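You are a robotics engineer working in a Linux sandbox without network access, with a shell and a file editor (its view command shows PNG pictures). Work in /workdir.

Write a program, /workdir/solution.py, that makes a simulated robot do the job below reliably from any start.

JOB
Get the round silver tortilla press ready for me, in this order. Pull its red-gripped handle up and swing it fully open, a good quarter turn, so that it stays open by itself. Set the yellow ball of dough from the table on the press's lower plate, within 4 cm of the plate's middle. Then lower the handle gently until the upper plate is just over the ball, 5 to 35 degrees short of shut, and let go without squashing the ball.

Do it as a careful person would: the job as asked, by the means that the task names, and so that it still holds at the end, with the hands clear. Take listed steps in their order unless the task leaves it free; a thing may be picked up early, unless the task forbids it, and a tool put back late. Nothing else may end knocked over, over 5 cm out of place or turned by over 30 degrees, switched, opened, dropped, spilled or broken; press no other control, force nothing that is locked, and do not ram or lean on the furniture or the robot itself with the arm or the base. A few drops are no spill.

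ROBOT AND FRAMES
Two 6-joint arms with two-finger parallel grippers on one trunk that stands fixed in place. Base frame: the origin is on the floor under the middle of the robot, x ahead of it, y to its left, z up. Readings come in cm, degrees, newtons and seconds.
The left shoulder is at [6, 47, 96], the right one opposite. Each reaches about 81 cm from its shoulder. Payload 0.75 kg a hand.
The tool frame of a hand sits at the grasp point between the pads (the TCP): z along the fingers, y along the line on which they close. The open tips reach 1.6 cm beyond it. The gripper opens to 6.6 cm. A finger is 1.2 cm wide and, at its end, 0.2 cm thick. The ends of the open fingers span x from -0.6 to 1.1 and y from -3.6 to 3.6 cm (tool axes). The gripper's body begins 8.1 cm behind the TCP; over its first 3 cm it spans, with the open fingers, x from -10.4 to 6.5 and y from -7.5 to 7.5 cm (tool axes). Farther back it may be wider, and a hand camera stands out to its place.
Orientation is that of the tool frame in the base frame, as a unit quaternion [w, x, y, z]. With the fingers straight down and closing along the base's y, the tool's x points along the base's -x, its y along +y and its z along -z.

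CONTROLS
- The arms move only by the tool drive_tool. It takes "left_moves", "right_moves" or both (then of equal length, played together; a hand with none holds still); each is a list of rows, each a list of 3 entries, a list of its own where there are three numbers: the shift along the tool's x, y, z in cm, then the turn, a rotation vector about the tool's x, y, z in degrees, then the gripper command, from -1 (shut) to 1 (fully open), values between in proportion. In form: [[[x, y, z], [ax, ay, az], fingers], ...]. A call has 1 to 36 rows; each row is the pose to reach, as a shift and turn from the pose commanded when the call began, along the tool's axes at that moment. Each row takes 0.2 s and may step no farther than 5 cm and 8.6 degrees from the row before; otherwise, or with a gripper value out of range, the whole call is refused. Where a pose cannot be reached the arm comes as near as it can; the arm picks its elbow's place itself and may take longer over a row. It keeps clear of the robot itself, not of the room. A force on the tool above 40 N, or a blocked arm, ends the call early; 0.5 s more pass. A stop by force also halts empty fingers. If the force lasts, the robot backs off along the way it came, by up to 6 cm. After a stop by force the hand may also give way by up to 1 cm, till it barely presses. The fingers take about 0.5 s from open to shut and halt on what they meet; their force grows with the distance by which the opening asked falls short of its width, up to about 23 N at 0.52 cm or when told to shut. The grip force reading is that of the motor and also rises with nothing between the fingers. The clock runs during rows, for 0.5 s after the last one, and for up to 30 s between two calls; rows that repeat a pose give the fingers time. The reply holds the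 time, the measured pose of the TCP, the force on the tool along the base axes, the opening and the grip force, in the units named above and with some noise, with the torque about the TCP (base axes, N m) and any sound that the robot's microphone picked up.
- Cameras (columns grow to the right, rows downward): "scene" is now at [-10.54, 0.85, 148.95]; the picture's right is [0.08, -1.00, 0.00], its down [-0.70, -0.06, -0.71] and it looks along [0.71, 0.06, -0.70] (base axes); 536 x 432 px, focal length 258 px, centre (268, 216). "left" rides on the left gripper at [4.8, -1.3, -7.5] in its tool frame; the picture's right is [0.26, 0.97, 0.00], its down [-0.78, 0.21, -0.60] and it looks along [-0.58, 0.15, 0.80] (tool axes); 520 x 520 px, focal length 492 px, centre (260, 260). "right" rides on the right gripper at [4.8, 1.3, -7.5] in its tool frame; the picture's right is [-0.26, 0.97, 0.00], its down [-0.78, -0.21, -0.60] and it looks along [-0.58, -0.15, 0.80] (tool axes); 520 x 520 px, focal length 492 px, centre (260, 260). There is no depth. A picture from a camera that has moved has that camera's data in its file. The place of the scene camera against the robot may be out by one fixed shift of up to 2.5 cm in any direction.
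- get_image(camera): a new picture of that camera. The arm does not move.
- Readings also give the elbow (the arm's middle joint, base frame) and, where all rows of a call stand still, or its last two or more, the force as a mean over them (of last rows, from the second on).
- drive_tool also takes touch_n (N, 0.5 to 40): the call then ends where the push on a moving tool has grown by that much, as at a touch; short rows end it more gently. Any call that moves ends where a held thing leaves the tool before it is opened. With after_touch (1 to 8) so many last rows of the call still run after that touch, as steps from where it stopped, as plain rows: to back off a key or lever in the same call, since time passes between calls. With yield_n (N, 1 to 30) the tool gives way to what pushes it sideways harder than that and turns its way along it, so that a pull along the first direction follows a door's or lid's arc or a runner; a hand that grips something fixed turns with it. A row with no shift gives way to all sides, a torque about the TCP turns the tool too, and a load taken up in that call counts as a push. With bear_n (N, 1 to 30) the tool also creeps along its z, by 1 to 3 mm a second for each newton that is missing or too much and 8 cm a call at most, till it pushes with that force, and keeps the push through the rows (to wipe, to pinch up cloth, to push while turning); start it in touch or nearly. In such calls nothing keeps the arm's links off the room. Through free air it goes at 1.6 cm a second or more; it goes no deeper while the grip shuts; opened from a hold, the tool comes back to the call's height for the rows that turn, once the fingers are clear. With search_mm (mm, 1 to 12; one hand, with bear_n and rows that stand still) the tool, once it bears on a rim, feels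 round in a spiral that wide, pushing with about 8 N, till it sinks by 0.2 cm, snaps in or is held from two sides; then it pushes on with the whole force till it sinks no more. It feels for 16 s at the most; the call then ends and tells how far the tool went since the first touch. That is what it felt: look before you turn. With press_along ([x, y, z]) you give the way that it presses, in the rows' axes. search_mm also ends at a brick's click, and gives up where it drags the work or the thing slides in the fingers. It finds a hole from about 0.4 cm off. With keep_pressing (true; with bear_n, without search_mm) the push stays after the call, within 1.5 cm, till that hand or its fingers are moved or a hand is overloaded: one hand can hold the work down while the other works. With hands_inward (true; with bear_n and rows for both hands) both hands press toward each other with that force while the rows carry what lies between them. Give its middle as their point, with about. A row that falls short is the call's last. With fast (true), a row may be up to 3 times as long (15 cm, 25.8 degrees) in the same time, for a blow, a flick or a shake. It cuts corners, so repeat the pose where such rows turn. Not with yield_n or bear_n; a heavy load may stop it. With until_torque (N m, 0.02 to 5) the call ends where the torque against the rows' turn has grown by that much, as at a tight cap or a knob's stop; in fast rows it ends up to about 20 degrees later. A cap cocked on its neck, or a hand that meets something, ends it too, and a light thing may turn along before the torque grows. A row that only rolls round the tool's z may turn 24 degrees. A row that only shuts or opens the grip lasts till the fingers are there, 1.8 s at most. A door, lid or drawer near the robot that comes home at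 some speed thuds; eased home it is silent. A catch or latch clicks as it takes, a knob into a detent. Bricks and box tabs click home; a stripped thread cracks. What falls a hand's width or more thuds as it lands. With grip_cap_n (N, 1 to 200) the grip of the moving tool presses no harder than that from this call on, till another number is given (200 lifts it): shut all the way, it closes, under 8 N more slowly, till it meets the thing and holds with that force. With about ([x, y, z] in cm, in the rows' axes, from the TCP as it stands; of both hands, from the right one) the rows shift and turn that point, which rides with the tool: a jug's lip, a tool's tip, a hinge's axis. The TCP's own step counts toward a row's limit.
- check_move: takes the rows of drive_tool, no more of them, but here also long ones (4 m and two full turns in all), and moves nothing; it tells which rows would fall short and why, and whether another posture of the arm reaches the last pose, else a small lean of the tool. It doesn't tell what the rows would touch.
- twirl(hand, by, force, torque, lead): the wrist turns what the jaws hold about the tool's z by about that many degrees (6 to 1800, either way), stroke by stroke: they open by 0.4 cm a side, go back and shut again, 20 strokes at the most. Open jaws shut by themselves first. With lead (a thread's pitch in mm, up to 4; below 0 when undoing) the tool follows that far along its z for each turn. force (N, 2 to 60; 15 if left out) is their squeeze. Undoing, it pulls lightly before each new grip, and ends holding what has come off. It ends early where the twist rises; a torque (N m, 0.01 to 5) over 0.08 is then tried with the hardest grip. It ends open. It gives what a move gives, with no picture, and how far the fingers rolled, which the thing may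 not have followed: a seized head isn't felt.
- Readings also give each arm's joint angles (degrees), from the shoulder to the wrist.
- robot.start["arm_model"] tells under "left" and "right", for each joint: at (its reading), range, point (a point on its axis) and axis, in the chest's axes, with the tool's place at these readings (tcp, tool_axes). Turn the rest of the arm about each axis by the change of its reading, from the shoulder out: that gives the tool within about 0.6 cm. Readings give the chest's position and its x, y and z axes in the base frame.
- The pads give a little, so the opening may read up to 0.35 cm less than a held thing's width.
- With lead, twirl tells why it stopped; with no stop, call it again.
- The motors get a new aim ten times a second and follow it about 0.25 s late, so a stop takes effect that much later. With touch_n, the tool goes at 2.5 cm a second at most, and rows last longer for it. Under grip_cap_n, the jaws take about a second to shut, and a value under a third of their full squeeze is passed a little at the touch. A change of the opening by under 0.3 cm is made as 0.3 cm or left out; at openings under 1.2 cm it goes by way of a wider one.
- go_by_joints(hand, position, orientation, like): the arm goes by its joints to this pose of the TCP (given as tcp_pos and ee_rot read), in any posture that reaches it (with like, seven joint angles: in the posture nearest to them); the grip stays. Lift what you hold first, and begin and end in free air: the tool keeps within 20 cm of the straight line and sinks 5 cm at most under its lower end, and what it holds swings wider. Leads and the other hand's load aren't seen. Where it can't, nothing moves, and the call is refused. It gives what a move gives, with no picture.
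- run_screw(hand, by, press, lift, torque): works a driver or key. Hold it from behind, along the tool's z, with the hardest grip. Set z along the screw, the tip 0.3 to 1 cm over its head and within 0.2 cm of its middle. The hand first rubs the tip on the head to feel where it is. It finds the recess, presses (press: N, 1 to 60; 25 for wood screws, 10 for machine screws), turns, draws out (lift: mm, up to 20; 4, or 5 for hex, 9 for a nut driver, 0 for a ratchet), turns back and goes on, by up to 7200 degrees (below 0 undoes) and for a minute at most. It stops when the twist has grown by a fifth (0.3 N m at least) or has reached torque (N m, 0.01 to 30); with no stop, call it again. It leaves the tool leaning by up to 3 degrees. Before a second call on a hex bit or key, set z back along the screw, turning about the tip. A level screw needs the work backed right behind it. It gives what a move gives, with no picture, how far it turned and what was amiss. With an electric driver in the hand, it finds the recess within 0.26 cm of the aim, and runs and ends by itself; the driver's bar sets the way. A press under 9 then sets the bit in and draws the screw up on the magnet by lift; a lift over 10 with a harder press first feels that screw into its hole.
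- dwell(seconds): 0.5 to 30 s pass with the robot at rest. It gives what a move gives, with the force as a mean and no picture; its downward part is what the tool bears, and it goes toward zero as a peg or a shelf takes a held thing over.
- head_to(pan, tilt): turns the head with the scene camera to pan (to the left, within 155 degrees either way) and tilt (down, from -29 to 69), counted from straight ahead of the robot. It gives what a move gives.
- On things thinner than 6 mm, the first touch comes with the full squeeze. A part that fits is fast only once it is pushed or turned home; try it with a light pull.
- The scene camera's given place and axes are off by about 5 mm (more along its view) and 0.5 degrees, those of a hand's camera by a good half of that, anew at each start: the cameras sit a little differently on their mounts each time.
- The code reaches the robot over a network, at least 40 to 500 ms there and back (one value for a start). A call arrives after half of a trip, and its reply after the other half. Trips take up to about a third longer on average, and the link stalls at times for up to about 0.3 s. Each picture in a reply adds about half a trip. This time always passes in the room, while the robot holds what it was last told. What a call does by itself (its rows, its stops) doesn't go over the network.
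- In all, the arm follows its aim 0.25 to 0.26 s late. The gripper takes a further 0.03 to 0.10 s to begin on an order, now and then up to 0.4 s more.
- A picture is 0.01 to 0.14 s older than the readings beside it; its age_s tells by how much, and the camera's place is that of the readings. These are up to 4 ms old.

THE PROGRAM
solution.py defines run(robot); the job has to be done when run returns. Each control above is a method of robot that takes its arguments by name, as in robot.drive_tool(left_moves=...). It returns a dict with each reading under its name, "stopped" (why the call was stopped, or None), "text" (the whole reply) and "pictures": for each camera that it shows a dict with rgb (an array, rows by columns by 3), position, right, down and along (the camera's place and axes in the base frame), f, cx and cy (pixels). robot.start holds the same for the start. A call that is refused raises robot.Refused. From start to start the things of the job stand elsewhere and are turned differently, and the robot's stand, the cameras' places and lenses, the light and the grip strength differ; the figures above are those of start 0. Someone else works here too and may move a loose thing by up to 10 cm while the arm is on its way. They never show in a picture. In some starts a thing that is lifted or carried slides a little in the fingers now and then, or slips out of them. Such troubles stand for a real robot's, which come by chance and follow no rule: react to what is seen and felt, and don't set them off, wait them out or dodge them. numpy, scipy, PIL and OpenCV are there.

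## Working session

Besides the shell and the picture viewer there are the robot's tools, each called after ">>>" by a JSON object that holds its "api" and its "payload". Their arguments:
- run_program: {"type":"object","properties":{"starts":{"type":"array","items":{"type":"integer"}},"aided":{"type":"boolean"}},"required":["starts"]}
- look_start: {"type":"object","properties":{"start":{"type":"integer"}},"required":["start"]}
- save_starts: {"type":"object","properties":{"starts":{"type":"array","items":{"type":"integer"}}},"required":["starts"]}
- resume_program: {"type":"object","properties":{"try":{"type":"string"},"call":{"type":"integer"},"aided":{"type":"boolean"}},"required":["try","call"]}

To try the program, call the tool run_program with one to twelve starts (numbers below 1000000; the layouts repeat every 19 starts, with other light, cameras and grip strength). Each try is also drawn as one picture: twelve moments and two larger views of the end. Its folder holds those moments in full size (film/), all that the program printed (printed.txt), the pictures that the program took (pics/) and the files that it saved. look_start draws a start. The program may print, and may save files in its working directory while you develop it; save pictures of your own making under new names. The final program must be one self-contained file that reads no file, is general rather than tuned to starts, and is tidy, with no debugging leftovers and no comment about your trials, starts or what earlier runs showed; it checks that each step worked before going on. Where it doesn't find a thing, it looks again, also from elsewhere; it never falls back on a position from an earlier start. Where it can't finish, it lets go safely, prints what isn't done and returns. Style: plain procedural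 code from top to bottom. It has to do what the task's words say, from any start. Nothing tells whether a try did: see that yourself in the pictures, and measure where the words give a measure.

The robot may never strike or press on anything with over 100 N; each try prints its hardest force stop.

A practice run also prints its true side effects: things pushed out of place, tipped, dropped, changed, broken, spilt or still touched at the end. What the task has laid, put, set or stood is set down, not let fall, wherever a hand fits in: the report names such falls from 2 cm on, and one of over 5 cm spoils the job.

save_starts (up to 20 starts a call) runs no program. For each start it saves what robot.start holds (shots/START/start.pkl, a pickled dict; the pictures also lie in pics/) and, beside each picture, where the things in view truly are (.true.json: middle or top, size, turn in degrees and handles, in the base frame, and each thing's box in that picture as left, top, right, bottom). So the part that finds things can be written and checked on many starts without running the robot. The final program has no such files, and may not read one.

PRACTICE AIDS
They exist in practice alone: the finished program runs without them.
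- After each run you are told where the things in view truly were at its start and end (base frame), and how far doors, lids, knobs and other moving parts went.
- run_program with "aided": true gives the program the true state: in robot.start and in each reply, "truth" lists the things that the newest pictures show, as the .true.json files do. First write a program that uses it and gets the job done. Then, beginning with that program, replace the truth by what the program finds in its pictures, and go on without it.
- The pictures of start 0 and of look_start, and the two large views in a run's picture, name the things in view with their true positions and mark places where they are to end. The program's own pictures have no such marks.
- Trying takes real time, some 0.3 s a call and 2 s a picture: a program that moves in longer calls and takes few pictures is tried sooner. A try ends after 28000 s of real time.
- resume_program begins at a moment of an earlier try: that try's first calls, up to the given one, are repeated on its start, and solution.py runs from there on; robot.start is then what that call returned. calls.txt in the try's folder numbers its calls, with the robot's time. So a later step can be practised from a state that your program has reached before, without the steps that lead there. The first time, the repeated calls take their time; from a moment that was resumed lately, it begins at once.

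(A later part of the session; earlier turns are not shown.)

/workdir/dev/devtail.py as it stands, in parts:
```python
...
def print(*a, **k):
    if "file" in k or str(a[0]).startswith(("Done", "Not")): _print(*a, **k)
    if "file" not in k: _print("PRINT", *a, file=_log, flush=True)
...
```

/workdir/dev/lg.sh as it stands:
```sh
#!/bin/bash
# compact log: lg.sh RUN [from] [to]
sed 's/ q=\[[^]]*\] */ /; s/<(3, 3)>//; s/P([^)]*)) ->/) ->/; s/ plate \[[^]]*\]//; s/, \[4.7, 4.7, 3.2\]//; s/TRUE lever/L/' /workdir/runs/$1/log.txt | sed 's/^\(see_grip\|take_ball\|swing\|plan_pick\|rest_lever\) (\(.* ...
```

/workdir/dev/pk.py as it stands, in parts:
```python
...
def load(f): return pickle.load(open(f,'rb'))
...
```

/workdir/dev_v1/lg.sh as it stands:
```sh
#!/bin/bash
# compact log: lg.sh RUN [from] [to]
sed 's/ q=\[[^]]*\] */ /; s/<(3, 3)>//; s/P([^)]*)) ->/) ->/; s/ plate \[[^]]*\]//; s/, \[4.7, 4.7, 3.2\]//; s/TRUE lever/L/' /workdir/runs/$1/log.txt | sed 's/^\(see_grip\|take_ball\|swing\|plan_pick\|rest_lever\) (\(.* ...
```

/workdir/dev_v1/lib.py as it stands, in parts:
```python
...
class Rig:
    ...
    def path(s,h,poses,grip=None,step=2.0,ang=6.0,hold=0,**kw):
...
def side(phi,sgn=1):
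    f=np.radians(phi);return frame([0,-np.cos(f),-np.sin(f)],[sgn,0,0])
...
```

```bash
cd /workdir && ls runs | tail -20; ls runs/012_start19 runs/012_start19/pics | head -120; dev/lg.sh 012_start19 1 140 260
```

```text
003_start7
004_start26
004_start45
004_start64
004_start83
005_start7
006_start0
007_start0
009_start0
010_start0
011_start18
011_start19
011_start3
011_start7
011_start8
011_start9
012_start19
012_start3
012_start8
012_start9
runs/012_start19:
calls.txt
film
film.png
find_ball_046.pkl
find_ball_048.pkl
find_ball_050.pkl
find_ball_058.pkl
find_ball_060.pkl
find_ball_080.pkl
find_ball_082.pkl
find_ball_099.pkl
find_ball_101.pkl
find_ball_123.pkl
find_press_004.pkl
find_press_015.pkl
find_press_017.pkl
find_press_019.pkl
find_press_025.pkl
find_press_037.pkl
find_press_039.pkl
find_press_045.pkl
find_press_046.pkl
find_press_048.pkl
find_press_050.pkl
find_press_058.pkl
find_press_060.pkl
find_press_080.pkl
find_press_082.pkl
find_press_099.pkl
find_press_101.pkl
find_press_123.pkl
find_press_159.pkl
locate_ball_050.pkl
locate_ball_052.pkl
locate_ball_055.pkl
locate_ball_060.pkl
locate_ball_062.pkl
locate_ball_067.pkl
locate_ball_070.pkl
locate_ball_073.pkl
locate_ball_078.pkl
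locate_ball_082.pkl
locate_ball_084.pkl
locate_ball_087.pkl
locate_ball_089.pkl
locate_ball_092.pkl
locate_ball_097.pkl
locate_ball_101.pkl
locate_ball_103.pkl
locate_ball_106.pkl
locate_ball_108.pkl
locate_ball_111.pkl
locate_ball_114.pkl
locate_ball_116.pkl
locate_ball_120.pkl
locate_grip_006.pkl
locate_grip_008.pkl
locate_grip_010.pkl
locate_grip_028.pkl
locate_grip_031.pkl
locate_grip_126.pkl
locate_grip_128.pkl
locate_grip_131.pkl
locate_grip_139.pkl
locate_grip_141.pkl
locate_grip_143.pkl
locate_grip_145.pkl
locate_grip_147.pkl
locate_grip_149.pkl
locate_grip_151.pkl
locate_grip_153.pkl
locate_grip_155.pkl
log.txt
pics
printed.txt
solution.py

runs/012_start19/pics:
000_left.json
000_left.png
000_right.json
000_right.png
000_scene.json
000_scene.png
005_scene.json
005_scene.png
008_left.json
008_left.png
010_left.json
010_left.png
012_left.json
012_left.png
020_scene.json
020_scene.png
022_scene.json
022_scene.png
024_scene.json
024_scene.png
032_scene.json
032_scene.png
036_right.json
036_right.png
040_right.json
040_right.png
047_scene.json
047_scene.png
049_scene.json
049_scene.png
057_scene.json
057_scene.png
058_scene.json
058_scene.png
060_right.json
060_right.png
063_right.json
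063_right.png
065_right.json
065_right.png
069_right.json
camera_error ([26.29, 12.47, 116.84]  left 6.59) -> [-0.04, -0.25, -0.05]
camera_error ([27.08, -10.49, 116.82]  right 6.59) -> [-0.19, -0.24, 0.52]
   #1 t=3.8 left n=15 p=[29.29, 45.1, 110.52] F=[12.3, -1.3, 10.1] w=6.59 g=0.1 
travel ( left [29.0, 45.0, 110.0]  ) -> True
   #2 t=7.6 right n=15 p=[29.18, -44.93, 110.56] F=[10.3, 1.3, 6.7] w=6.59 g=0.1 
travel ( right [29.0, -45.0, 110.0]  ) -> True
   #3 head_to {'pan': 0, 'tilt': 52}
   #4 pic scene | L (-0.0, [43.0, -10.3, 80.0], [43.0, 16.0, 83.3]) ball ([50.5, -34.7, 77.6], 0)
find_press (None) -> P([42.99, 1.69, 76.0] yaw 0.0 ang 0.0 0.6)
choose_stroke ( 105.00 ()) -> (left (60.00 5.00 0.00 2.00 55.00) 86.00)
   #5 t=15.1 left n=21 p=[35.48, 23.98, 89.96] F=[-7.6, 10.0, 4.7] w=6.59 g=0.1 
travel ( left [35.51, 23.65, 88.67]  ) -> True
   #6 pic left | L (-0.0, [43.0, -10.3, 80.0], [43.0, 16.0, 83.3]) ball ([50.5, -34.7, 77.6], 0)
see_grip ( left  3.00) -> [45.52, 15.18, 82.24]
choose_stroke ( 105.00 ((left (60.00 5.00 0.00 2.00 55.00) 0.50))) -> (left (60.00 5.00 0.00 2.00 70.00) 86.00)
   #7 t=17.5 left n=4 p=[37.85, 21.28, 88.74] F=[-8.6, 10.2, 4.9] w=6.59 g=0.0 
travel ( left [38.05, 21.14, 87.6]  ) -> True
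   #8 pic left | L (-0.0, [43.0, -10.3, 80.0], [43.0, 16.0, 83.3]) ball ([50.5, -34.7, 77.6], 0)
see_grip ( left  3.00) -> [44.82, 15.7, 82.43]
   #9 t=20.0 left n=7 p=[41.97, 18.12, 84.6] F=[-8.5, 9.0, 6.1] w=6.59 g=0.0 
settle ( left [41.84, 18.17, 84.59]  0.50) -> True
   #10 pic left | L (-0.0, [43.0, -10.3, 80.0], [43.0, 16.0, 83.3]) ball ([50.5, -34.7, 77.6], 0)
see_grip ( left  1.00) -> [44.25, 16.02, 82.78]
   #11 t=21.9 left n=4 p=[45.03, 17.93, 82.58] F=[-9.1, 9.0, 6.9] w=6.59 g=0.1 
settle ( left [45.11, 17.99, 82.6]  0.30) -> True
   #12 t=26.4 left n=6 p=[45.22, 17.89, 82.51] F=[-5.8, 6.3, 6.2] w=1.95 g=8.9 
take_grip ( left (60.00 5.00 0.00 2.00 70.00)) -> P([44.26, 0.02, 75.48] yaw 0.0 ang 0.0 [])
   #13 t=31.6 left n=22 p=[45.55, 3.78, 104.67] F=[-5.2, 15.4, -2.4] w=1.87 g=9.9 
   #14 t=34.4 left n=10 p=[45.32, -8.64, 108.33] F=[-9.1, 20.4, -3.1] w=1.91 g=11.7 
swing ( left  (60.00 5.00 0.00 2.00 70.00) 79.00 2.50) -> True
   #15 pic scene | L (79.5, [43.0, -10.3, 80.0], [43.0, -8.8, 106.5]) ball ([50.5, -34.7, 77.6], 0)
find_press (P([42.99, 1.69, 76.0] yaw 0.0 ang 0.0 0.6) 0.40) -> P([45.91, 9.97, 76.0] yaw 20.1 ang 103.2 0.44)
   #16 t=37.0 left n=6 p=[45.31, -11.27, 108.3] F=[-11.3, 20.5, -2.0] w=1.91 g=11.1 
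swing ( left  (60.00 5.00 0.00 2.00 70.00) 84.00 1.00) -> True
   #17 pic scene | L (84.4, [43.0, -10.3, 80.0], [43.0, -11.0, 106.5]) ball ([50.5, -34.7, 77.6], 0)
find_press (P([42.99, 1.69, 76.0] yaw 0.0 ang 79.0 0.6) 0.40) -> P([46.51, 8.27, 76.0] yaw 19.6 ang 106.2 0.4)
   #18 t=39.0 left n=2 p=[45.28, -11.79, 108.25] F=[-10.6, 19.6, -1.5] w=1.91 g=11.0 
swing ( left  (60.00 5.00 0.00 2.00 70.00) 85.00 1.00) -> True
   #19 pic scene | L (85.3, [43.0, -10.3, 80.0], [43.0, -11.4, 106.5]) ball ([50.5, -34.7, 77.6], 0)
find_press (P([42.99, 1.69, 76.0] yaw 0.0 ang 84.0 0.6) 0.40) -> P([50.49, 1.45, 76.0] yaw -2.4 ang 86.8 0.45)
stand_lever ( left P([44.26, 0.02, 75.48] yaw 0.0 ang 85.0 []) (60.00 5.00 0.00 2.00 70.00) 86.00) -> True
   #20 t=41.1 left n=2 p=[45.29, -11.83, 108.2] F=[-6.0, 9.9, -1.2] w=1.91 g=10.3 
   #21 t=43.8 left n=6 p=[45.31, -11.82, 108.12] F=[-7.8, 13.0, -1.7] w=6.59 g=0.1 
   #22 t=46.1 left n=8 p=[40.17, -7.93, 108.23] F=[10.2, -19.8, -1.9] w=6.59 g=0.0 
   #23 t=51.3 left n=22 p=[37.75, 29.26, 112.16] F=[6.2, -8.1, 2.3] w=6.59 g=0.0 
   #24 t=55.5 left n=17 p=[28.89, 45.11, 110.62] F=[-10.1, -0.8, -9.7] w=6.59 g=0.2 
travel ( left [29.0, 45.0, 110.0]  ) -> True
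   #25 pic scene | L (85.4, [43.0, -10.3, 80.0], [43.0, -11.4, 106.5]) ball ([50.5, -34.7, 77.6], 0)
find_press () -> P([41.07, 2.78, 76.0] yaw 13.7 ang 89.4 0.58)
choose_stroke ( 105.00 ()) -> (right (90.00 10.00 0.00 0.00 0.00) 105.00)
   #26 t=62.1 right n=22 p=[36.18, -24.14, 114.53] F=[-0.7, -1.1, 4.8] w=6.59 g=0.0 
   #27 t=65.3 right n=12 p=[38.19, -15.15, 112.37] F=[-0.9, 2.3, 5.6] w=6.59 g=0.0 
travel ( right [38.34, -14.94, 110.89]  ) -> True
   #28 pic right | L (85.4, [43.0, -10.3, 80.0], [43.0, -11.4, 106.5]) ball ([50.5, -34.7, 77.6], 0)
see_grip ( right  3.00) -> [45.93, -12.7, 105.9]
   #29 t=68.0 right n=8 p=[42.59, -13.68, 106.45] F=[-8.4, -9.3, -0.3] w=6.59 g=0.0 
   #30 t=68.9 right n=1 p=[42.81, -13.63, 106.7] F=[-7.9, -6.5, -1.5] w=6.59 g=0.0 
settle ( right [42.7, -13.67, 106.99]  0.50) -> True
   #31 pic right | L (85.4, [43.0, -10.3, 80.0], [43.0, -11.4, 106.5]) ball ([50.5, -34.7, 77.6], 0)
see_grip ( right  1.00) -> [45.17, -12.05, 106.4]
   #32 t=70.9 right n=4 p=[46.14, -11.87, 106.53] F=[-9.1, -10.5, 0.6] w=6.59 g=0.0 
   #33 t=71.8 right n=1 p=[46.19, -11.67, 106.66] F=[-2.9, -0.8, 4.6] w=6.59 g=0.0 
   #34 t=72.8 right n=1 p=[46.21, -11.81, 106.42] F=[0.5, -0.9, 5.0] w=6.59 g=0.1 
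settle ( right [46.12, -11.79, 106.23]  0.30) -> True
   #35 t=75.0 right n=6 p=[46.19, -12.0, 106.21] F=[0.1, -4.0, 5.1] w=2.11 g=32.6 
take_grip ( right (90.00 10.00 0.00 0.00 0.00)) -> P([42.01, 0.92, 76.07] yaw 13.7 ang 89.4 [])
   #36 t=76.6 right n=4 p=[47.03, -15.08, 106.22] F=[-3.7, 6.3, 6.5] w=2.07 g=33.2 
swing ( right  (90.00 10.00 0.00 0.00 0.00) 98.00 2.50) -> True
   #37 pic scene | L (93.0, [43.1, -10.3, 80.2], [43.8, -14.9, 106.3]) ball ([50.5, -34.7, 77.6], 0)
find_press (P([41.07, 2.78, 76.0] yaw 13.7 ang 89.4 0.58) 0.40) -> P([41.77, 2.74, 76.0] yaw 15.1 ang 98.6 0.51)
   #38 t=79.6 right n=6 p=[47.54, -17.36, 105.97] F=[-3.4, 3.0, 8.4] w=2.03 g=32.8 
swing ( right  (90.00 10.00 0.00 0.00 0.00) 103.00 1.00) -> True
   #39 pic scene | L (98.3, [43.2, -10.3, 80.4], [44.4, -17.3, 105.9]) ball ([50.5, -34.7, 77.6], 0)
find_press (P([41.07, 2.78, 76.0] yaw 13.7 ang 98.6 0.58) 0.40) -> P([42.2, 2.48, 76.0] yaw 12.1 ang 103.2 0.53)
stand_lever ( right P([42.01, 0.92, 76.07] yaw 13.7 ang 103.0 []) (90.00 10.00 0.00 0.00 0.00) 105.00) -> True
   #40 t=82.1 right n=5 p=[47.46, -17.46, 105.81] F=[-5.2, -3.5, -4.7] w=1.91 g=33.2 
   #41 t=84.3 right n=6 p=[47.51, -17.49, 105.89] F=[-1.1, 1.8, -5.5] w=6.59 g=0.1 
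   #42 t=86.6 right n=8 p=[41.39, -19.28, 107.2] F=[10.7, 9.1, -2.9] w=6.59 g=0.0 
   #43 t=91.8 right n=22 p=[31.41, -42.07, 106.77] F=[-2.1, -0.6, -7.6] w=6.59 g=0.0 
   #44 t=94.8 right n=11 p=[28.82, -45.13, 110.64] F=[-9.4, -0.2, -9.4] w=6.59 g=0.1 
travel ( right [29.0, -45.0, 110.0]  ) -> True
   #45 pic scene | L (98.8, [43.0, -10.3, 80.0], [43.0, -17.6, 105.5]) ball ([50.5, -34.7, 77.6], 0)
find_press () -> P([41.37, 2.59, 76.0] yaw 10.7 ang 103.4 0.73)
   #46 pic scene | L (98.8, [43.0, -10.3, 80.0], [43.0, -17.6, 105.5]) ball ([50.5, -34.7, 77.6], 0)
find_press () -> P([41.77, 2.0, 76.0] yaw 8.3 ang 101.3 0.74)
find_ball () -> None
   #47 t=99.8 right n=12 p=[28.11, -20.99, 104.45] F=[-6.4, -10.2, -4.5] w=6.59 g=0.0 
travel ( right [28.36, -20.66, 103.53]  ) -> True
   #48 pic right | L (98.8, [43.0, -10.3, 80.0], [43.0, -17.6, 105.5]) ball ([50.5, -34.7, 77.6], 0)
find_press (P([42.71, 0.13, 76.07] yaw 8.3 ang 101.3 []) 0.25) -> P([41.81, -0.5, 76.0] yaw 10.4 ang 102.4 0.34)
find_ball (P([41.81, -0.5, 76.0] yaw 10.4 ang 102.4 0.34) <(520, 520)>) -> None
   #49 t=103.1 right n=8 p=[35.43, -31.24, 106.83] F=[-11.3, -4.7, -7.9] w=6.59 g=0.2 
travel ( right [35.62, -31.01, 106.07]  ) -> True
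   #50 pic right | L (98.8, [43.0, -10.3, 80.0], [43.0, -17.6, 105.5]) ball ([50.5, -34.7, 77.6], 0)
find_press (P([42.71, 0.13, 76.07] yaw 8.3 ang 101.3 []) 0.25) -> None
find_ball (P([42.71, 0.13, 76.07] yaw 8.3 ang 101.3 []) <(520, 520)>) -> [48.91, -34.47, 77.67]
search_ball () -> [1.14, -35.13, 1.6]
plan_pick ( [48.91, -34.47, 77.67] [42.71, 0.13, 80.47]) -> (4.28 )
PRINT merit 4.3
   #51 t=108.2 right n=12 p=[38.42, -31.57, 85.72] F=[-9.1, -5.7, 4.8] w=6.59 g=0.1 
travel ( right [38.43, -31.66, 84.82]  ) -> True
   #52 pic right | L (98.8, [43.0, -10.3, 80.0], [43.0, -17.6, 105.5]) ball ([50.5, -34.7, 77.6], 0)
see_ball ( [48.91, -34.47, 77.67] 5.00) -> [51.37, -36.28, 77.89]
   #53 t=111.7 right n=11 p=[47.36, -35.2, 81.98] F=[-11.1, -4.5, 4.8] w=6.59 g=0.0 
   #54 t=112.6 right n=1 p=[47.63, -35.27, 81.92] F=[-11.0, -3.2, 5.0] w=6.59 g=0.1 
settle ( right [47.6, -35.27, 81.89]  0.25) -> True
   #55 pic right | L (98.8, [43.0, -10.3, 80.0], [43.0, -17.6, 105.5]) ball ([53.4, -25.4, 77.6], 0)
see_ball ( [51.37, -36.28, 77.89] 2.00) -> None
   #56 t=114.7 right n=4 p=[45.69, -34.63, 84.01] F=[11.5, 3.5, -9.1] w=6.59 g=0.2 
take_ball (  [48.91, -34.47, 77.67] ) -> None
   #57 t=118.5 right n=15 p=[29.29, -45.15, 109.85] F=[2.4, 1.3, -7.5] w=6.59 g=0.1 
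travel ( right [29.0, -45.0, 110.0]  ) -> True
   #58 pic scene | L (98.8, [43.0, -10.3, 80.0], [43.0, -17.6, 105.5]) ball ([53.4, -25.4, 77.6], 0)
find_press () -> P([41.89, 1.98, 76.0] yaw 7.8 ang 101.4 0.74)
find_ball () -> None
   #59 t=122.7 right n=12 p=[28.3, -21.07, 104.34] F=[-6.9, -10.3, -5.1] w=6.59 g=0.1 
travel ( right [28.34, -20.7, 103.53]  ) -> True
   #60 pic right | L (98.8, [43.0, -10.3, 80.0], [43.0, -17.6, 105.5]) ball ([53.4, -25.4, 77.6], 0)
find_press (P([42.84, 0.11, 76.07] yaw 7.8 ang 101.4 []) 0.25) -> P([42.29, -0.46, 76.0] yaw 10.8 ang 102.3 0.34)
find_ball (P([42.29, -0.46, 76.0] yaw 10.8 ang 102.3 0.34) <(520, 520)>) -> [52.54, -26.03, 77.6]
search_ball () -> [5.28, -27.04, 1.6]
plan_pick ( [51.76, -25.96, 77.67] [42.84, 0.11, 80.47]) -> (4.37 )
PRINT merit 4.4
   #61 t=128.4 right n=13 p=[39.53, -26.14, 83.57] F=[-7.7, -6.4, 5.5] w=6.59 g=0.0 
travel ( right [39.65, -25.96, 82.41]  ) -> True
   #62 pic right | L (98.8, [43.0, -10.3, 80.0], [43.0, -17.6, 105.5]) ball ([53.4, -25.4, 77.6], 0)
see_ball ( [51.76, -25.96, 77.67] 5.00) -> [55.22, -26.49, 78.74]
   #63 t=132.1 right n=12 p=[50.65, -26.19, 81.59] F=[-10.6, -5.0, 5.9] w=6.59 g=0.0 
   #64 t=133.0 right n=1 p=[50.74, -26.27, 81.61] F=[1.4, 1.3, 2.1] w=6.59 g=0.2 
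   #65 t=133.9 right n=1 p=[50.52, -26.54, 81.38] F=[6.2, 3.6, -4.0] w=6.59 g=0.0 
   #66 t=134.9 right n=1 p=[50.44, -26.62, 81.29] F=[8.4, 8.1, -8.3] w=6.59 g=0.0 
settle ( right [50.57, -26.49, 81.84]  0.25) -> True
   #67 pic right | L (98.8, [43.0, -10.3, 80.0], [43.0, -17.6, 105.5]) ball ([53.4, -25.4, 77.6], 0)
see_ball ( [55.22, -26.49, 78.74] 2.00) -> [54.95, -26.68, 78.14]
   #68 t=136.9 right n=4 p=[53.48, -26.73, 81.4] F=[-10.9, -4.6, 6.8] w=6.59 g=0.1 
   #69 t=138.0 right n=2 p=[53.38, -26.7, 80.11] F=[-10.5, -7.6, 5.4] w=6.59 g=0.1 
settle ( right [53.43, -26.68, 80.03]  0.25) -> True
   #70 pic right | L (98.8, [43.0, -10.3, 80.0], [43.0, -17.6, 105.5]) ball ([53.4, -25.4, 77.6], 0)
see_ball ( [54.95, -26.68, 78.14] 1.00) -> [55.02, -26.65, 78.1]
   #71 t=139.6 right n=2 p=[54.5, -26.55, 78.88] F=[-10.1, -3.9, 5.5] w=6.59 g=0.1 
```

```bash
cd /workdir && ls runs/012_start19/pics | tail -8; python3 - <<'E'
import cv2,glob,numpy as np
ims=[]
for s in (19,3,8,9):
    f=sorted(glob.glob(f'/workdir/runs/012_start{s}/pics/*_right.png'))[-1]
    print(f); ims.append(cv2.imread(f))
cv2.imwrite('/tmp/side.png',np.vstack([np.hstack(ims[:2]),np.hstack(ims[2:])]))
ims=[cv2.resize(cv2.imread(f'/workdir/runs/012_start19/pics/{n}_scene.png')[60:300,130:430],None,fx=2,fy=2,interpolation=cv2.INTER_CUBIC) for n in ('005','032','057','020')]
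cv2.imwrite('/tmp/sc.png',np.vstack([np.hstack(ims[:2]),np.hstack(ims[2:])]))
E
```

```text
181_right.json
181_right.png
183_right.json
183_right.png
188_scene.json
188_scene.png
191_right.json
191_right.png
/workdir/runs/012_start19/pics/191_right.png
/workdir/runs/012_start3/pics/173_right.png
/workdir/runs/012_start8/pics/156_right.png
/workdir/runs/012_start9/pics/198_right.png
```

View /tmp/side.png

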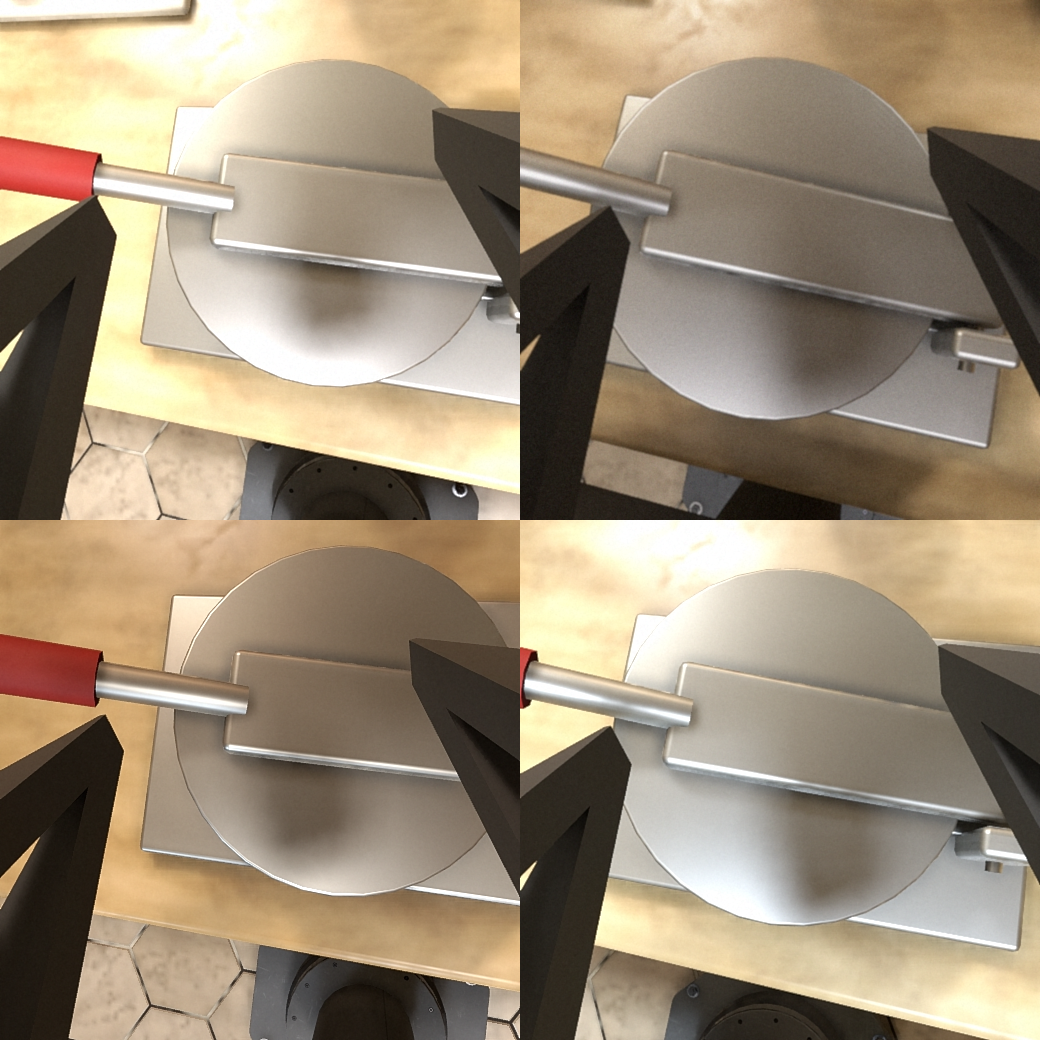

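View /tmp/sc.png

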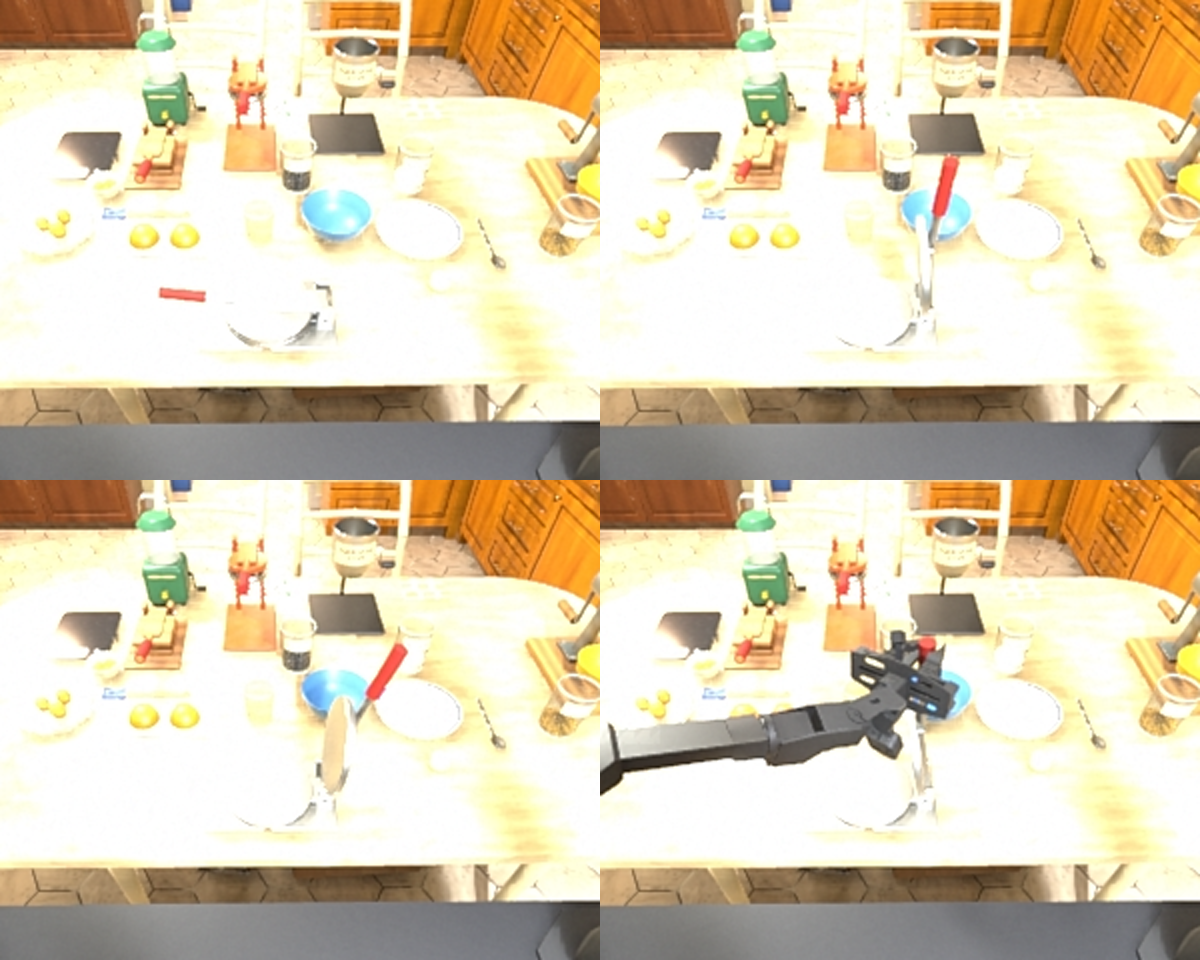

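```bash
cd /workdir && for s in 19 3; do echo == $s; tail -62 runs/012_start$s/log.txt | sed 's/ q=\[[^]]*\] */ /' | cut -c1-250; done
```

```text
== 19
   #128 pic right | TRUE lever (98.8, [43.0, -10.3, 80.0], [43.0, -17.6, 105.5]) plate [43.0, 0.0, 78.8] ball ([43.2, 1.4, 80.4], [4.7, 4.7, 3.2], 0)
see_grip ( right P([41.84, -0.84, 77.52] yaw 8.0 ang 101.3 []) 3.00) -> [45.45, -19.3, 107.21]
   #129 t=252.5 right n=8 p=[41.96, -19.33, 107.79] F=[-1.1, 1.4, -9.7] w=6.59 g=0.1 
   #130 t=253.4 right n=1 p=[42.24, -19.3, 108.45] F=[-0.6, -1.6, -7.6] w=6.59 g=0.0 
settle ( right [42.16, -19.4, 108.31] <(3, 3)> 0.50) -> True
   #131 pic right | TRUE lever (98.8, [43.0, -10.3, 80.0], [43.0, -17.6, 105.5]) plate [43.0, 0.0, 78.8] ball ([43.2, 1.4, 80.4], [4.7, 4.7, 3.2], 0)
see_grip ( right P([42.85, -0.8, 78.06] yaw 8.0 ang 101.3 []) 1.00) -> [45.09, -19.39, 106.67]
   #132 t=255.5 right n=5 p=[45.88, -20.58, 109.76] F=[-7.1, -6.9, -1.9] w=6.59 g=0.0 
   #133 t=256.6 right n=2 p=[46.25, -20.25, 109.03] F=[-5.4, -6.1, 2.3] w=6.59 g=0.0 
   #134 t=257.6 right n=1 p=[46.31, -20.18, 108.64] F=[-0.9, -3.5, 3.4] w=6.59 g=0.1 
settle ( right [46.18, -20.21, 108.63] <(3, 3)> 0.30) -> True
   #135 t=262.1 right n=6 p=[46.31, -20.18, 108.55] F=[-3.1, -5.2, 3.0] w=1.95 g=8.6 
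take_grip ( right (82.50 -10.00 180.00 2.00 20.00)) -> P([42.49, -0.89, 77.53] yaw 8.0 ang 101.3 [])
   #136 t=267.2 right n=22 p=[44.55, -0.28, 108.21] F=[0.7, -16.4, 2.5] w=1.87 g=10.5 
   #137 t=269.4 right n=7 p=[44.07, 5.56, 105.19] F=[3.5, -14.0, 5.1] w=1.87 g=11.1 
swing ( right P([42.49, -0.89, 77.53] yaw 8.0 ang 44.0 []) (82.50 -10.00 180.00 2.00 20.00) 44.00 2.00) -> True
   #138 t=272.8 right n=13 p=[44.2, 6.42, 104.69] F=[1.7, 1.4, 0.9] w=6.59 g=0.8 
   #139 pic right | TRUE lever (41.9, [43.0, -10.3, 80.0], [43.0, 7.1, 100.1]) plate [43.0, 0.0, 78.8] ball ([43.2, 1.4, 80.4], [4.7, 4.7, 3.2], 0)
see_grip ( right P([43.95, -0.62, 77.67] yaw 8.0 ang 41.8 []) 1.00) -> [44.94, 5.6, 100.68]
PRINT ride 41.8 0.23 0.63 True
   #140 t=275.0 right n=6 p=[44.22, 7.77, 103.93] F=[-7.1, -19.1, 2.7] w=6.59 g=0.5 
   #141 pic right | TRUE lever (39.1, [43.0, -10.3, 80.0], [43.0, 8.0, 99.2]) plate [43.0, 0.0, 78.8] ball ([43.2, 1.4, 80.4], [4.7, 4.7, 3.2], 0)
see_grip ( right P([43.95, -0.62, 77.67] yaw 8.0 ang 38.8 []) 1.00) -> [44.91, 6.61, 99.87]
PRINT ride 38.8 0.26 0.58 True
   #142 t=277.3 right n=6 p=[44.47, 9.18, 102.91] F=[-10.4, -20.5, 1.2] w=6.59 g=0.2 
   #143 pic right | TRUE lever (36.0, [43.0, -10.3, 80.0], [43.0, 9.1, 98.2]) plate [43.0, 0.0, 78.8] ball ([43.2, 1.4, 80.4], [4.7, 4.7, 3.2], 0)
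see_grip ( right P([43.95, -0.62, 77.67] yaw 8.0 ang 35.8 []) 1.00) -> [44.84, 7.94, 99.07]
PRINT ride 35.8 0.24 0.29 True
   #144 t=279.7 right n=6 p=[44.8, 10.43, 101.9] F=[-8.9, -21.5, 1.7] w=6.59 g=0.1 
   #145 pic right | TRUE lever (33.0, [43.0, -10.3, 80.0], [43.0, 10.0, 97.1]) plate [43.0, 0.0, 78.8] ball ([43.2, 1.4, 80.4], [4.7, 4.7, 3.2], 0)
see_grip ( right P([43.95, -0.62, 77.67] yaw 8.0 ang 32.8 []) 1.00) -> [44.81, 8.93, 98.04]
PRINT ride 32.8 0.16 -0.07 True
   #146 t=281.9 right n=6 p=[45.07, 11.48, 100.75] F=[-10.4, -23.0, 1.9] w=6.59 g=0.4 
   #147 pic right | TRUE lever (30.1, [43.0, -10.3, 80.0], [43.0, 10.8, 96.1]) plate [43.0, 0.0, 78.8] ball ([43.2, 1.4, 80.4], [4.7, 4.7, 3.2], 0)
see_grip ( right P([43.95, -0.62, 77.67] yaw 8.0 ang 29.8 []) 1.00) -> None
   #148 t=284.2 right n=6 p=[45.16, 12.36, 99.48] F=[-9.0, -22.2, 2.5] w=6.59 g=0.9 
   #149 pic right | TRUE lever (27.2, [43.0, -10.3, 80.0], [43.0, 11.6, 95.0]) plate [43.0, 0.0, 78.8] ball ([43.2, 1.4, 80.4], [4.7, 4.7, 3.2], 0)
see_grip ( right P([43.95, -0.62, 77.67] yaw 8.0 ang 26.8 []) 1.00) -> None
   #150 t=286.5 right n=6 p=[45.14, 13.21, 98.15] F=[-9.6, -24.0, 3.2] w=6.59 g=0.9 
   #151 pic right | TRUE lever (24.4, [43.0, -10.3, 80.0], [43.0, 12.3, 93.9]) plate [43.0, 0.0, 78.8] ball ([43.2, 1.4, 80.4], [4.7, 4.7, 3.2], 0)
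see_grip ( right P([43.95, -0.62, 77.67] yaw 8.0 ang 23.8 []) 1.00) -> None
   #152 t=288.8 right n=6 p=[45.15, 14.05, 96.83] F=[-10.2, -26.6, 3.6] w=6.59 g=1.1 
   #153 pic right | TRUE lever (21.5, [43.0, -10.3, 80.0], [43.0, 13.0, 92.7]) plate [43.0, 0.0, 78.8] ball ([43.2, 1.4, 80.4], [4.7, 4.7, 3.2], 0)
see_grip ( right P([43.95, -0.62, 77.67] yaw 8.0 ang 20.8 []) 1.00) -> None
   #154 t=291.2 right n=6 p=[45.07, 14.8, 95.41] F=[-9.1, -27.3, 5.2] w=6.59 g=0.6 
   #155 pic right | TRUE lever (18.6, [43.0, -10.3, 80.0], [43.0, 13.6, 91.5]) plate [43.0, 0.0, 78.8] ball ([43.2, 1.4, 80.4], [4.7, 4.7, 3.2], 0)
see_grip ( right P([43.95, -0.62, 77.67] yaw 8.0 ang 17.8 []) 1.00) -> None
   #156 t=293.7 right n=7 p=[38.71, 12.45, 93.29] F=[6.9, 24.6, -9.0] w=6.55 g=0.1 
rest_lever ( right P([42.49, -0.89, 77.53] yaw 8.0 ang 44.0 []) (82.50 -10.00 180.00 2.00 20.00)) -> True
   #157 t=298.9 right n=22 p=[38.39, -26.55, 111.77] F=[12.6, 8.1, 5.8] w=6.55 g=0.0 
   #158 t=301.4 right n=9 p=[29.48, -44.67, 110.61] F=[10.5, 3.2, 6.0] w=6.55 g=0.1 
travel ( right [29.0, -45.0, 110.0] <(3, 3)> P([42.49, -0.89, 77.53] yaw 8.0 ang 20.0 [])) -> True
   #159 pic scene | TRUE lever (14.7, [43.0, -10.3, 80.0], [43.0, 14.3, 89.9]) plate None ball None
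find_press (P([41.87, 2.01, 76.0] yaw 8.0 ang 20.0 0.74)) -> P([43.44, 1.67, 76.0] yaw 0.0 ang 13.5 0.63)
PRINT Done: the ball is on the plate and the handle rests 14 degrees short of shut.
   #160 t=307.6 right n=22 p=[37.33, -22.18, 103.57] F=[-7.8, -9.7, -3.1] w=6.55 g=0.1 
   #161 t=311.1 right n=14 p=[40.18, -3.11, 99.3] F=[-7.8, -14.1, -0.4] w=6.55 g=0.0 
travel ( right [40.08, -2.68, 98.9] <(3, 3)> P([44.06, -1.23, 77.53] yaw 0.0 ang 13.5 [])) -> True
   #162 pic right | TRUE lever (14.7, [43.0, -10.3, 80.0], [43.0, 14.3, 89.9]) plate None ball None
   #163 t=316.7 right n=22 p=[35.3, -33.85, 105.84] F=[11.7, 8.5, 3.0] w=6.55 g=0.0 
   #164 t=320.2 right n=14 p=[29.22, -44.83, 110.15] F=[1.3, 1.9, -7.8] w=6.55 g=0.1 
travel ( right [29.0, -45.0, 110.0] <(3, 3)> P([44.06, -1.23, 77.53] yaw 0.0 ang 13.5 [])) -> True
== 3
   #115 t=222.3 right n=5 p=[34.76, -19.49, 102.18] F=[-6.7, -10.1, 3.0] w=6.59 g=0.2 
settle ( right [35.04, -19.53, 102.11] <(3, 3)> 0.30) -> True
   #116 t=226.1 right n=6 p=[34.89, -19.31, 102.2] F=[-4.1, -4.7, 1.0] w=1.95 g=10.3 
take_grip ( right (52.50 5.00 0.00 -1.30 20.00)) -> P([34.34, -0.58, 74.51] yaw -0.7 ang 103.8 [])
   #117 t=231.2 right n=22 p=[34.95, -0.9, 101.3] F=[-7.8, -17.6, -2.8] w=1.99 g=10.3 
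   #118 t=233.5 right n=8 p=[34.95, 5.08, 97.54] F=[-6.8, -18.5, -1.2] w=1.95 g=10.4 
swing ( right P([34.34, -0.58, 74.51] yaw -0.7 ang 44.0 []) (52.50 5.00 0.00 -1.30 20.00) 44.00 2.00) -> True
   #119 t=237.0 right n=13 p=[35.48, 5.82, 96.95] F=[-7.2, -17.6, 0.7] w=6.59 g=0.0 
   #120 pic right | TRUE lever (37.0, [33.0, -10.3, 80.0], [33.0, 8.7, 98.5]) plate [33.0, 0.0, 78.8] ball ([34.3, 0.0, 80.4], [4.7, 4.7, 3.2], 0)
see_grip ( right P([34.01, -0.81, 74.31] yaw -0.7 ang 38.0 []) 1.00) -> [33.69, 8.23, 97.23]
PRINT ride 38.0 -0.28 -0.71 True
   #121 t=239.0 right n=5 p=[35.71, 6.7, 95.96] F=[-8.1, -17.8, 0.5] w=6.59 g=0.0 
   #122 pic right | TRUE lever (34.1, [33.0, -10.3, 80.0], [33.0, 9.6, 97.5]) plate [33.0, 0.0, 78.8] ball ([34.3, 0.0, 80.4], [4.7, 4.7, 3.2], 0)
see_grip ( right P([34.01, -0.81, 74.31] yaw -0.7 ang 35.0 []) 1.00) -> [33.97, 9.37, 95.8]
PRINT ride 35.0 -0.6 -0.4 True
   #123 t=241.0 right n=5 p=[35.94, 7.75, 94.81] F=[-7.6, -20.6, -0.6] w=6.59 g=0.0 
   #124 pic right | TRUE lever (30.8, [33.0, -10.3, 80.0], [33.0, 10.6, 96.3]) plate [33.0, 0.0, 78.8] ball ([34.3, 0.0, 80.4], [4.7, 4.7, 3.2], 0)
see_grip ( right P([34.01, -0.81, 74.31] yaw -0.7 ang 32.0 []) 1.00) -> [34.03, 10.3, 94.39]
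PRINT ride 32.0 -0.71 -0.49 True
   #125 t=243.0 right n=5 p=[36.14, 8.61, 93.64] F=[-7.8, -22.2, -0.3] w=6.59 g=0.1 
   #126 pic right | TRUE lever (27.7, [33.0, -10.3, 80.0], [33.0, 11.5, 95.2]) plate [33.0, 0.0, 78.8] ball ([34.3, 0.0, 80.4], [4.7, 4.7, 3.2], 0)
see_grip ( right P([34.01, -0.81, 74.31] yaw -0.7 ang 29.0 []) 1.00) -> [34.0, 11.03, 93.04]
PRINT ride 29.0 -0.83 -0.64 True
   #127 t=244.9 right n=5 p=[36.33, 9.42, 92.5] F=[-9.3, -22.6, 0.0] w=6.59 g=0.1 
   #128 pic right | TRUE lever (24.7, [33.0, -10.3, 80.0], [33.0, 12.2, 94.0]) plate [33.0, 0.0, 78.8] ball ([34.3, 0.0, 80.4], [4.7, 4.7, 3.2], 0)
see_grip ( right P([34.01, -0.81, 74.31] yaw -0.7 ang 26.0 []) 1.00) -> [34.01, 11.65, 91.64]
PRINT ride 26.0 -0.96 -0.74 True
   #129 t=247.1 right n=5 p=[36.51, 10.14, 91.22] F=[-6.9, -18.3, 0.7] w=6.59 g=0.1 
   #130 pic right | TRUE lever (21.5, [33.0, -10.3, 80.0], [33.0, 13.0, 92.7]) plate [33.0, 0.0, 78.8] ball ([34.3, 0.0, 80.4], [4.7, 4.7, 3.2], 0)
see_grip ( right P([34.01, -0.81, 74.31] yaw -0.7 ang 23.0 []) 1.00) -> [33.93, 12.26, 90.37]
PRINT ride 23.0 -1.01 -0.98 True
   #131 t=249.2 right n=5 p=[36.52, 10.73, 90.08] F=[-7.9, -24.9, 0.5] w=6.59 g=0.1 
   #132 pic right | TRUE lever (18.5, [33.0, -10.3, 80.0], [33.0, 13.6, 91.5]) plate [33.0, 0.0, 78.8] ball ([34.3, 0.0, 80.4], [4.7, 4.7, 3.2], 0)
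see_grip ( right P([34.01, -0.81, 74.31] yaw -0.7 ang 20.0 []) 1.00) -> [33.94, 12.79, 89.03]
PRINT ride 20.0 -1.09 -0.9 True
   #133 t=251.3 right n=5 p=[36.82, 11.29, 89.11] F=[-8.0, -28.4, 1.6] w=6.59 g=0.0 
   #134 pic right | TRUE lever (16.7, [33.0, -10.3, 80.0], [33.0, 13.9, 90.8]) plate [33.0, 0.0, 78.8] ball ([34.3, 0.1, 80.3], [4.7, 4.7, 3.2], 0)
see_grip ( right P([34.01, -0.81, 74.31] yaw -0.7 ang 17.0 []) 1.00) -> [33.86, 12.04, 87.75]
PRINT ride 17.0 -1.01 -1.43 True
   #135 t=253.2 right n=5 p=[37.0, 11.85, 87.92] F=[-7.2, -30.6, 1.4] w=6.59 g=0.1 
   #136 pic right | TRUE lever (16.7, [33.0, -10.3, 80.0], [33.0, 13.9, 90.8]) plate [33.0, 0.0, 78.8] ball ([34.3, 0.1, 80.3], [4.7, 4.7, 3.2], 0)
see_grip ( right P([34.01, -0.81, 74.31] yaw -0.7 ang 14.0 []) 1.00) -> [34.17, 12.17, 87.96]
PRINT ride 14.0 0.24 -2.2 True
   #137 t=255.1 right n=4 p=[36.65, 12.16, 87.1] F=[-7.4, -33.0, 2.5] w=6.59 g=0.0 
   #138 pic right | TRUE lever (16.7, [33.0, -10.3, 80.0], [33.0, 13.9, 90.8]) plate [33.0, 0.0, 78.8] ball ([34.3, 0.1, 80.3], [4.7, 4.7, 3.2], 0)
see_grip ( right P([34.01, -0.81, 74.31] yaw -0.7 ang 11.0 []) 1.00) -> None
   #139 t=257.7 right n=8 p=[30.98, 11.3, 88.61] F=[6.5, 33.1, -5.1] w=6.59 g=0.1 
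rest_lever ( right P([34.34, -0.58, 74.51] yaw -0.7 ang 44.0 []) (52.50 5.00 0.00 -1.30 20.00)) -> True
   #140 t=262.9 right n=22 p=[33.0, -16.57, 101.47] F=[11.2, 18.2, 2.4] w=6.59 g=0.1 
   #141 t=268.0 right n=22 p=[29.84, -44.21, 110.49] F=[12.3, 2.7, 8.8] w=6.59 g=0.0 
   #142 t=268.9 right n=1 p=[29.38, -44.88, 110.58] F=[12.4, 1.6, 9.3] w=6.59 g=0.1 
travel ( right [29.0, -45.0, 110.0] <(3, 3)> P([34.34, -0.58, 74.51] yaw -0.7 ang 20.0 [])) -> True
   #143 pic scene | TRUE lever (16.7, [33.0, -10.3, 80.0], [33.0, 13.9, 90.8]) plate None ball ([34.3, 0.1, 80.3], [4.7, 4.7, 3.2], 0)
find_press (P([33.56, 0.04, 76.0] yaw -0.7 ang 20.0 0.95)) -> P([33.45, -0.69, 76.0] yaw -0.5 ang 16.2 0.86)
PRINT Done: the ball is on the plate and the handle rests 16 degrees short of shut.
   #144 t=274.9 right n=22 p=[28.7, -19.34, 99.63] F=[-5.4, -10.7, -2.0] w=6.59 g=0.1 
   #145 t=278.3 right n=14 p=[30.25, -3.27, 96.2] F=[-4.9, -15.7, -0.5] w=6.59 g=0.0 
travel ( right [30.24, -2.76, 95.88] <(3, 3)> P([34.23, -1.31, 74.51] yaw -0.5 ang 16.2 [])) -> True
   #146 pic right | TRUE lever (16.7, [33.0, -10.3, 80.0], [33.0, 13.9, 90.8]) plate None ball ([34.3, 0.1, 80.3], [4.7, 4.7, 3.2], 0)
   #147 t=283.8 right n=22 p=[30.25, -29.84, 103.98] F=[12.2, 11.2, 3.2] w=6.59 g=0.1 
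   #148 t=287.2 right n=14 p=[29.45, -44.93, 110.52] F=[13.2, 1.3, 7.9] w=6.59 g=0.0 
travel ( right [29.0, -45.0, 110.0] <(3, 3)> P([34.23, -1.31, 74.51] yaw -0.5 ang 16.2 [])) -> True
```

```bash
cd /workdir && python3 - <<'E'
import json
d=json.load(open('/workdir/shots/0/pics/000_scene.true.json')) if __import__('os').path.exists('/workdir/shots/0/pics/000_scene.true.json') else None
import glob
print(glob.glob('/workdir/shots/0/**',recursive=True))
for t in (d if isinstance(d,list) else d.get('things',d)):
    if 'tortilla' in str(t) or 'masa' in str(t): print(t)
E
```

```text
['/workdir/shots/0/', '/workdir/shots/0/start.pkl', '/workdir/shots/0/pics', '/workdir/shots/0/pics/000_scene.png', '/workdir/shots/0/pics/000_left.json', '/workdir/shots/0/pics/000_left.png', '/workdir/shots/0/pics/000_scene.json', '/workdir/shots/0/pics/000_scene.true.json', '/workdir/shots/0/pics/000_right.true.json', '/workdir/shots/0/pics/000_right.png', '/workdir/shots/0/pics/000_left.true.json', '/workdir/shots/0/pics/000_right.json']
{'name': 'tortilla press lever', 'centre': [43.0, 1.6, 80.6], 'handles': [[43.0, 16.0, 83.3]], 'moves': 'turns', 'axis': [1.0, 0.0, 0.0], 'pivot': [43.0, -10.3, 80.0], 'now': -0.0, 'shut_open': [0.0, 105.0], 'box': [215, 227, 311, 270]}
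{'name': 'masa ball', 'centre': [50.5, -34.7, 77.6], 'size': [4.7, 4.7, 3.2], 'yaw': 137.0, 'tilt': 0, 'foot_top_z': [76.0, 79.2], 'box': [369, 234, 383, 248]}
{'name': 'tortilla press plate', 'top': [43.0, 0.0, 78.8], 'size': [11.9, 11.9], 'yaw': -180.0}
{'name': 'tortilla press', 'centre': [43.0, -0.2, 79.5], 'size': [17.0, 25.2, 7.0], 'yaw': -180.0, 'tilt': 0, 'foot_top_z': [76.0, 83.0], 'box': [236, 231, 316, 277]}
```

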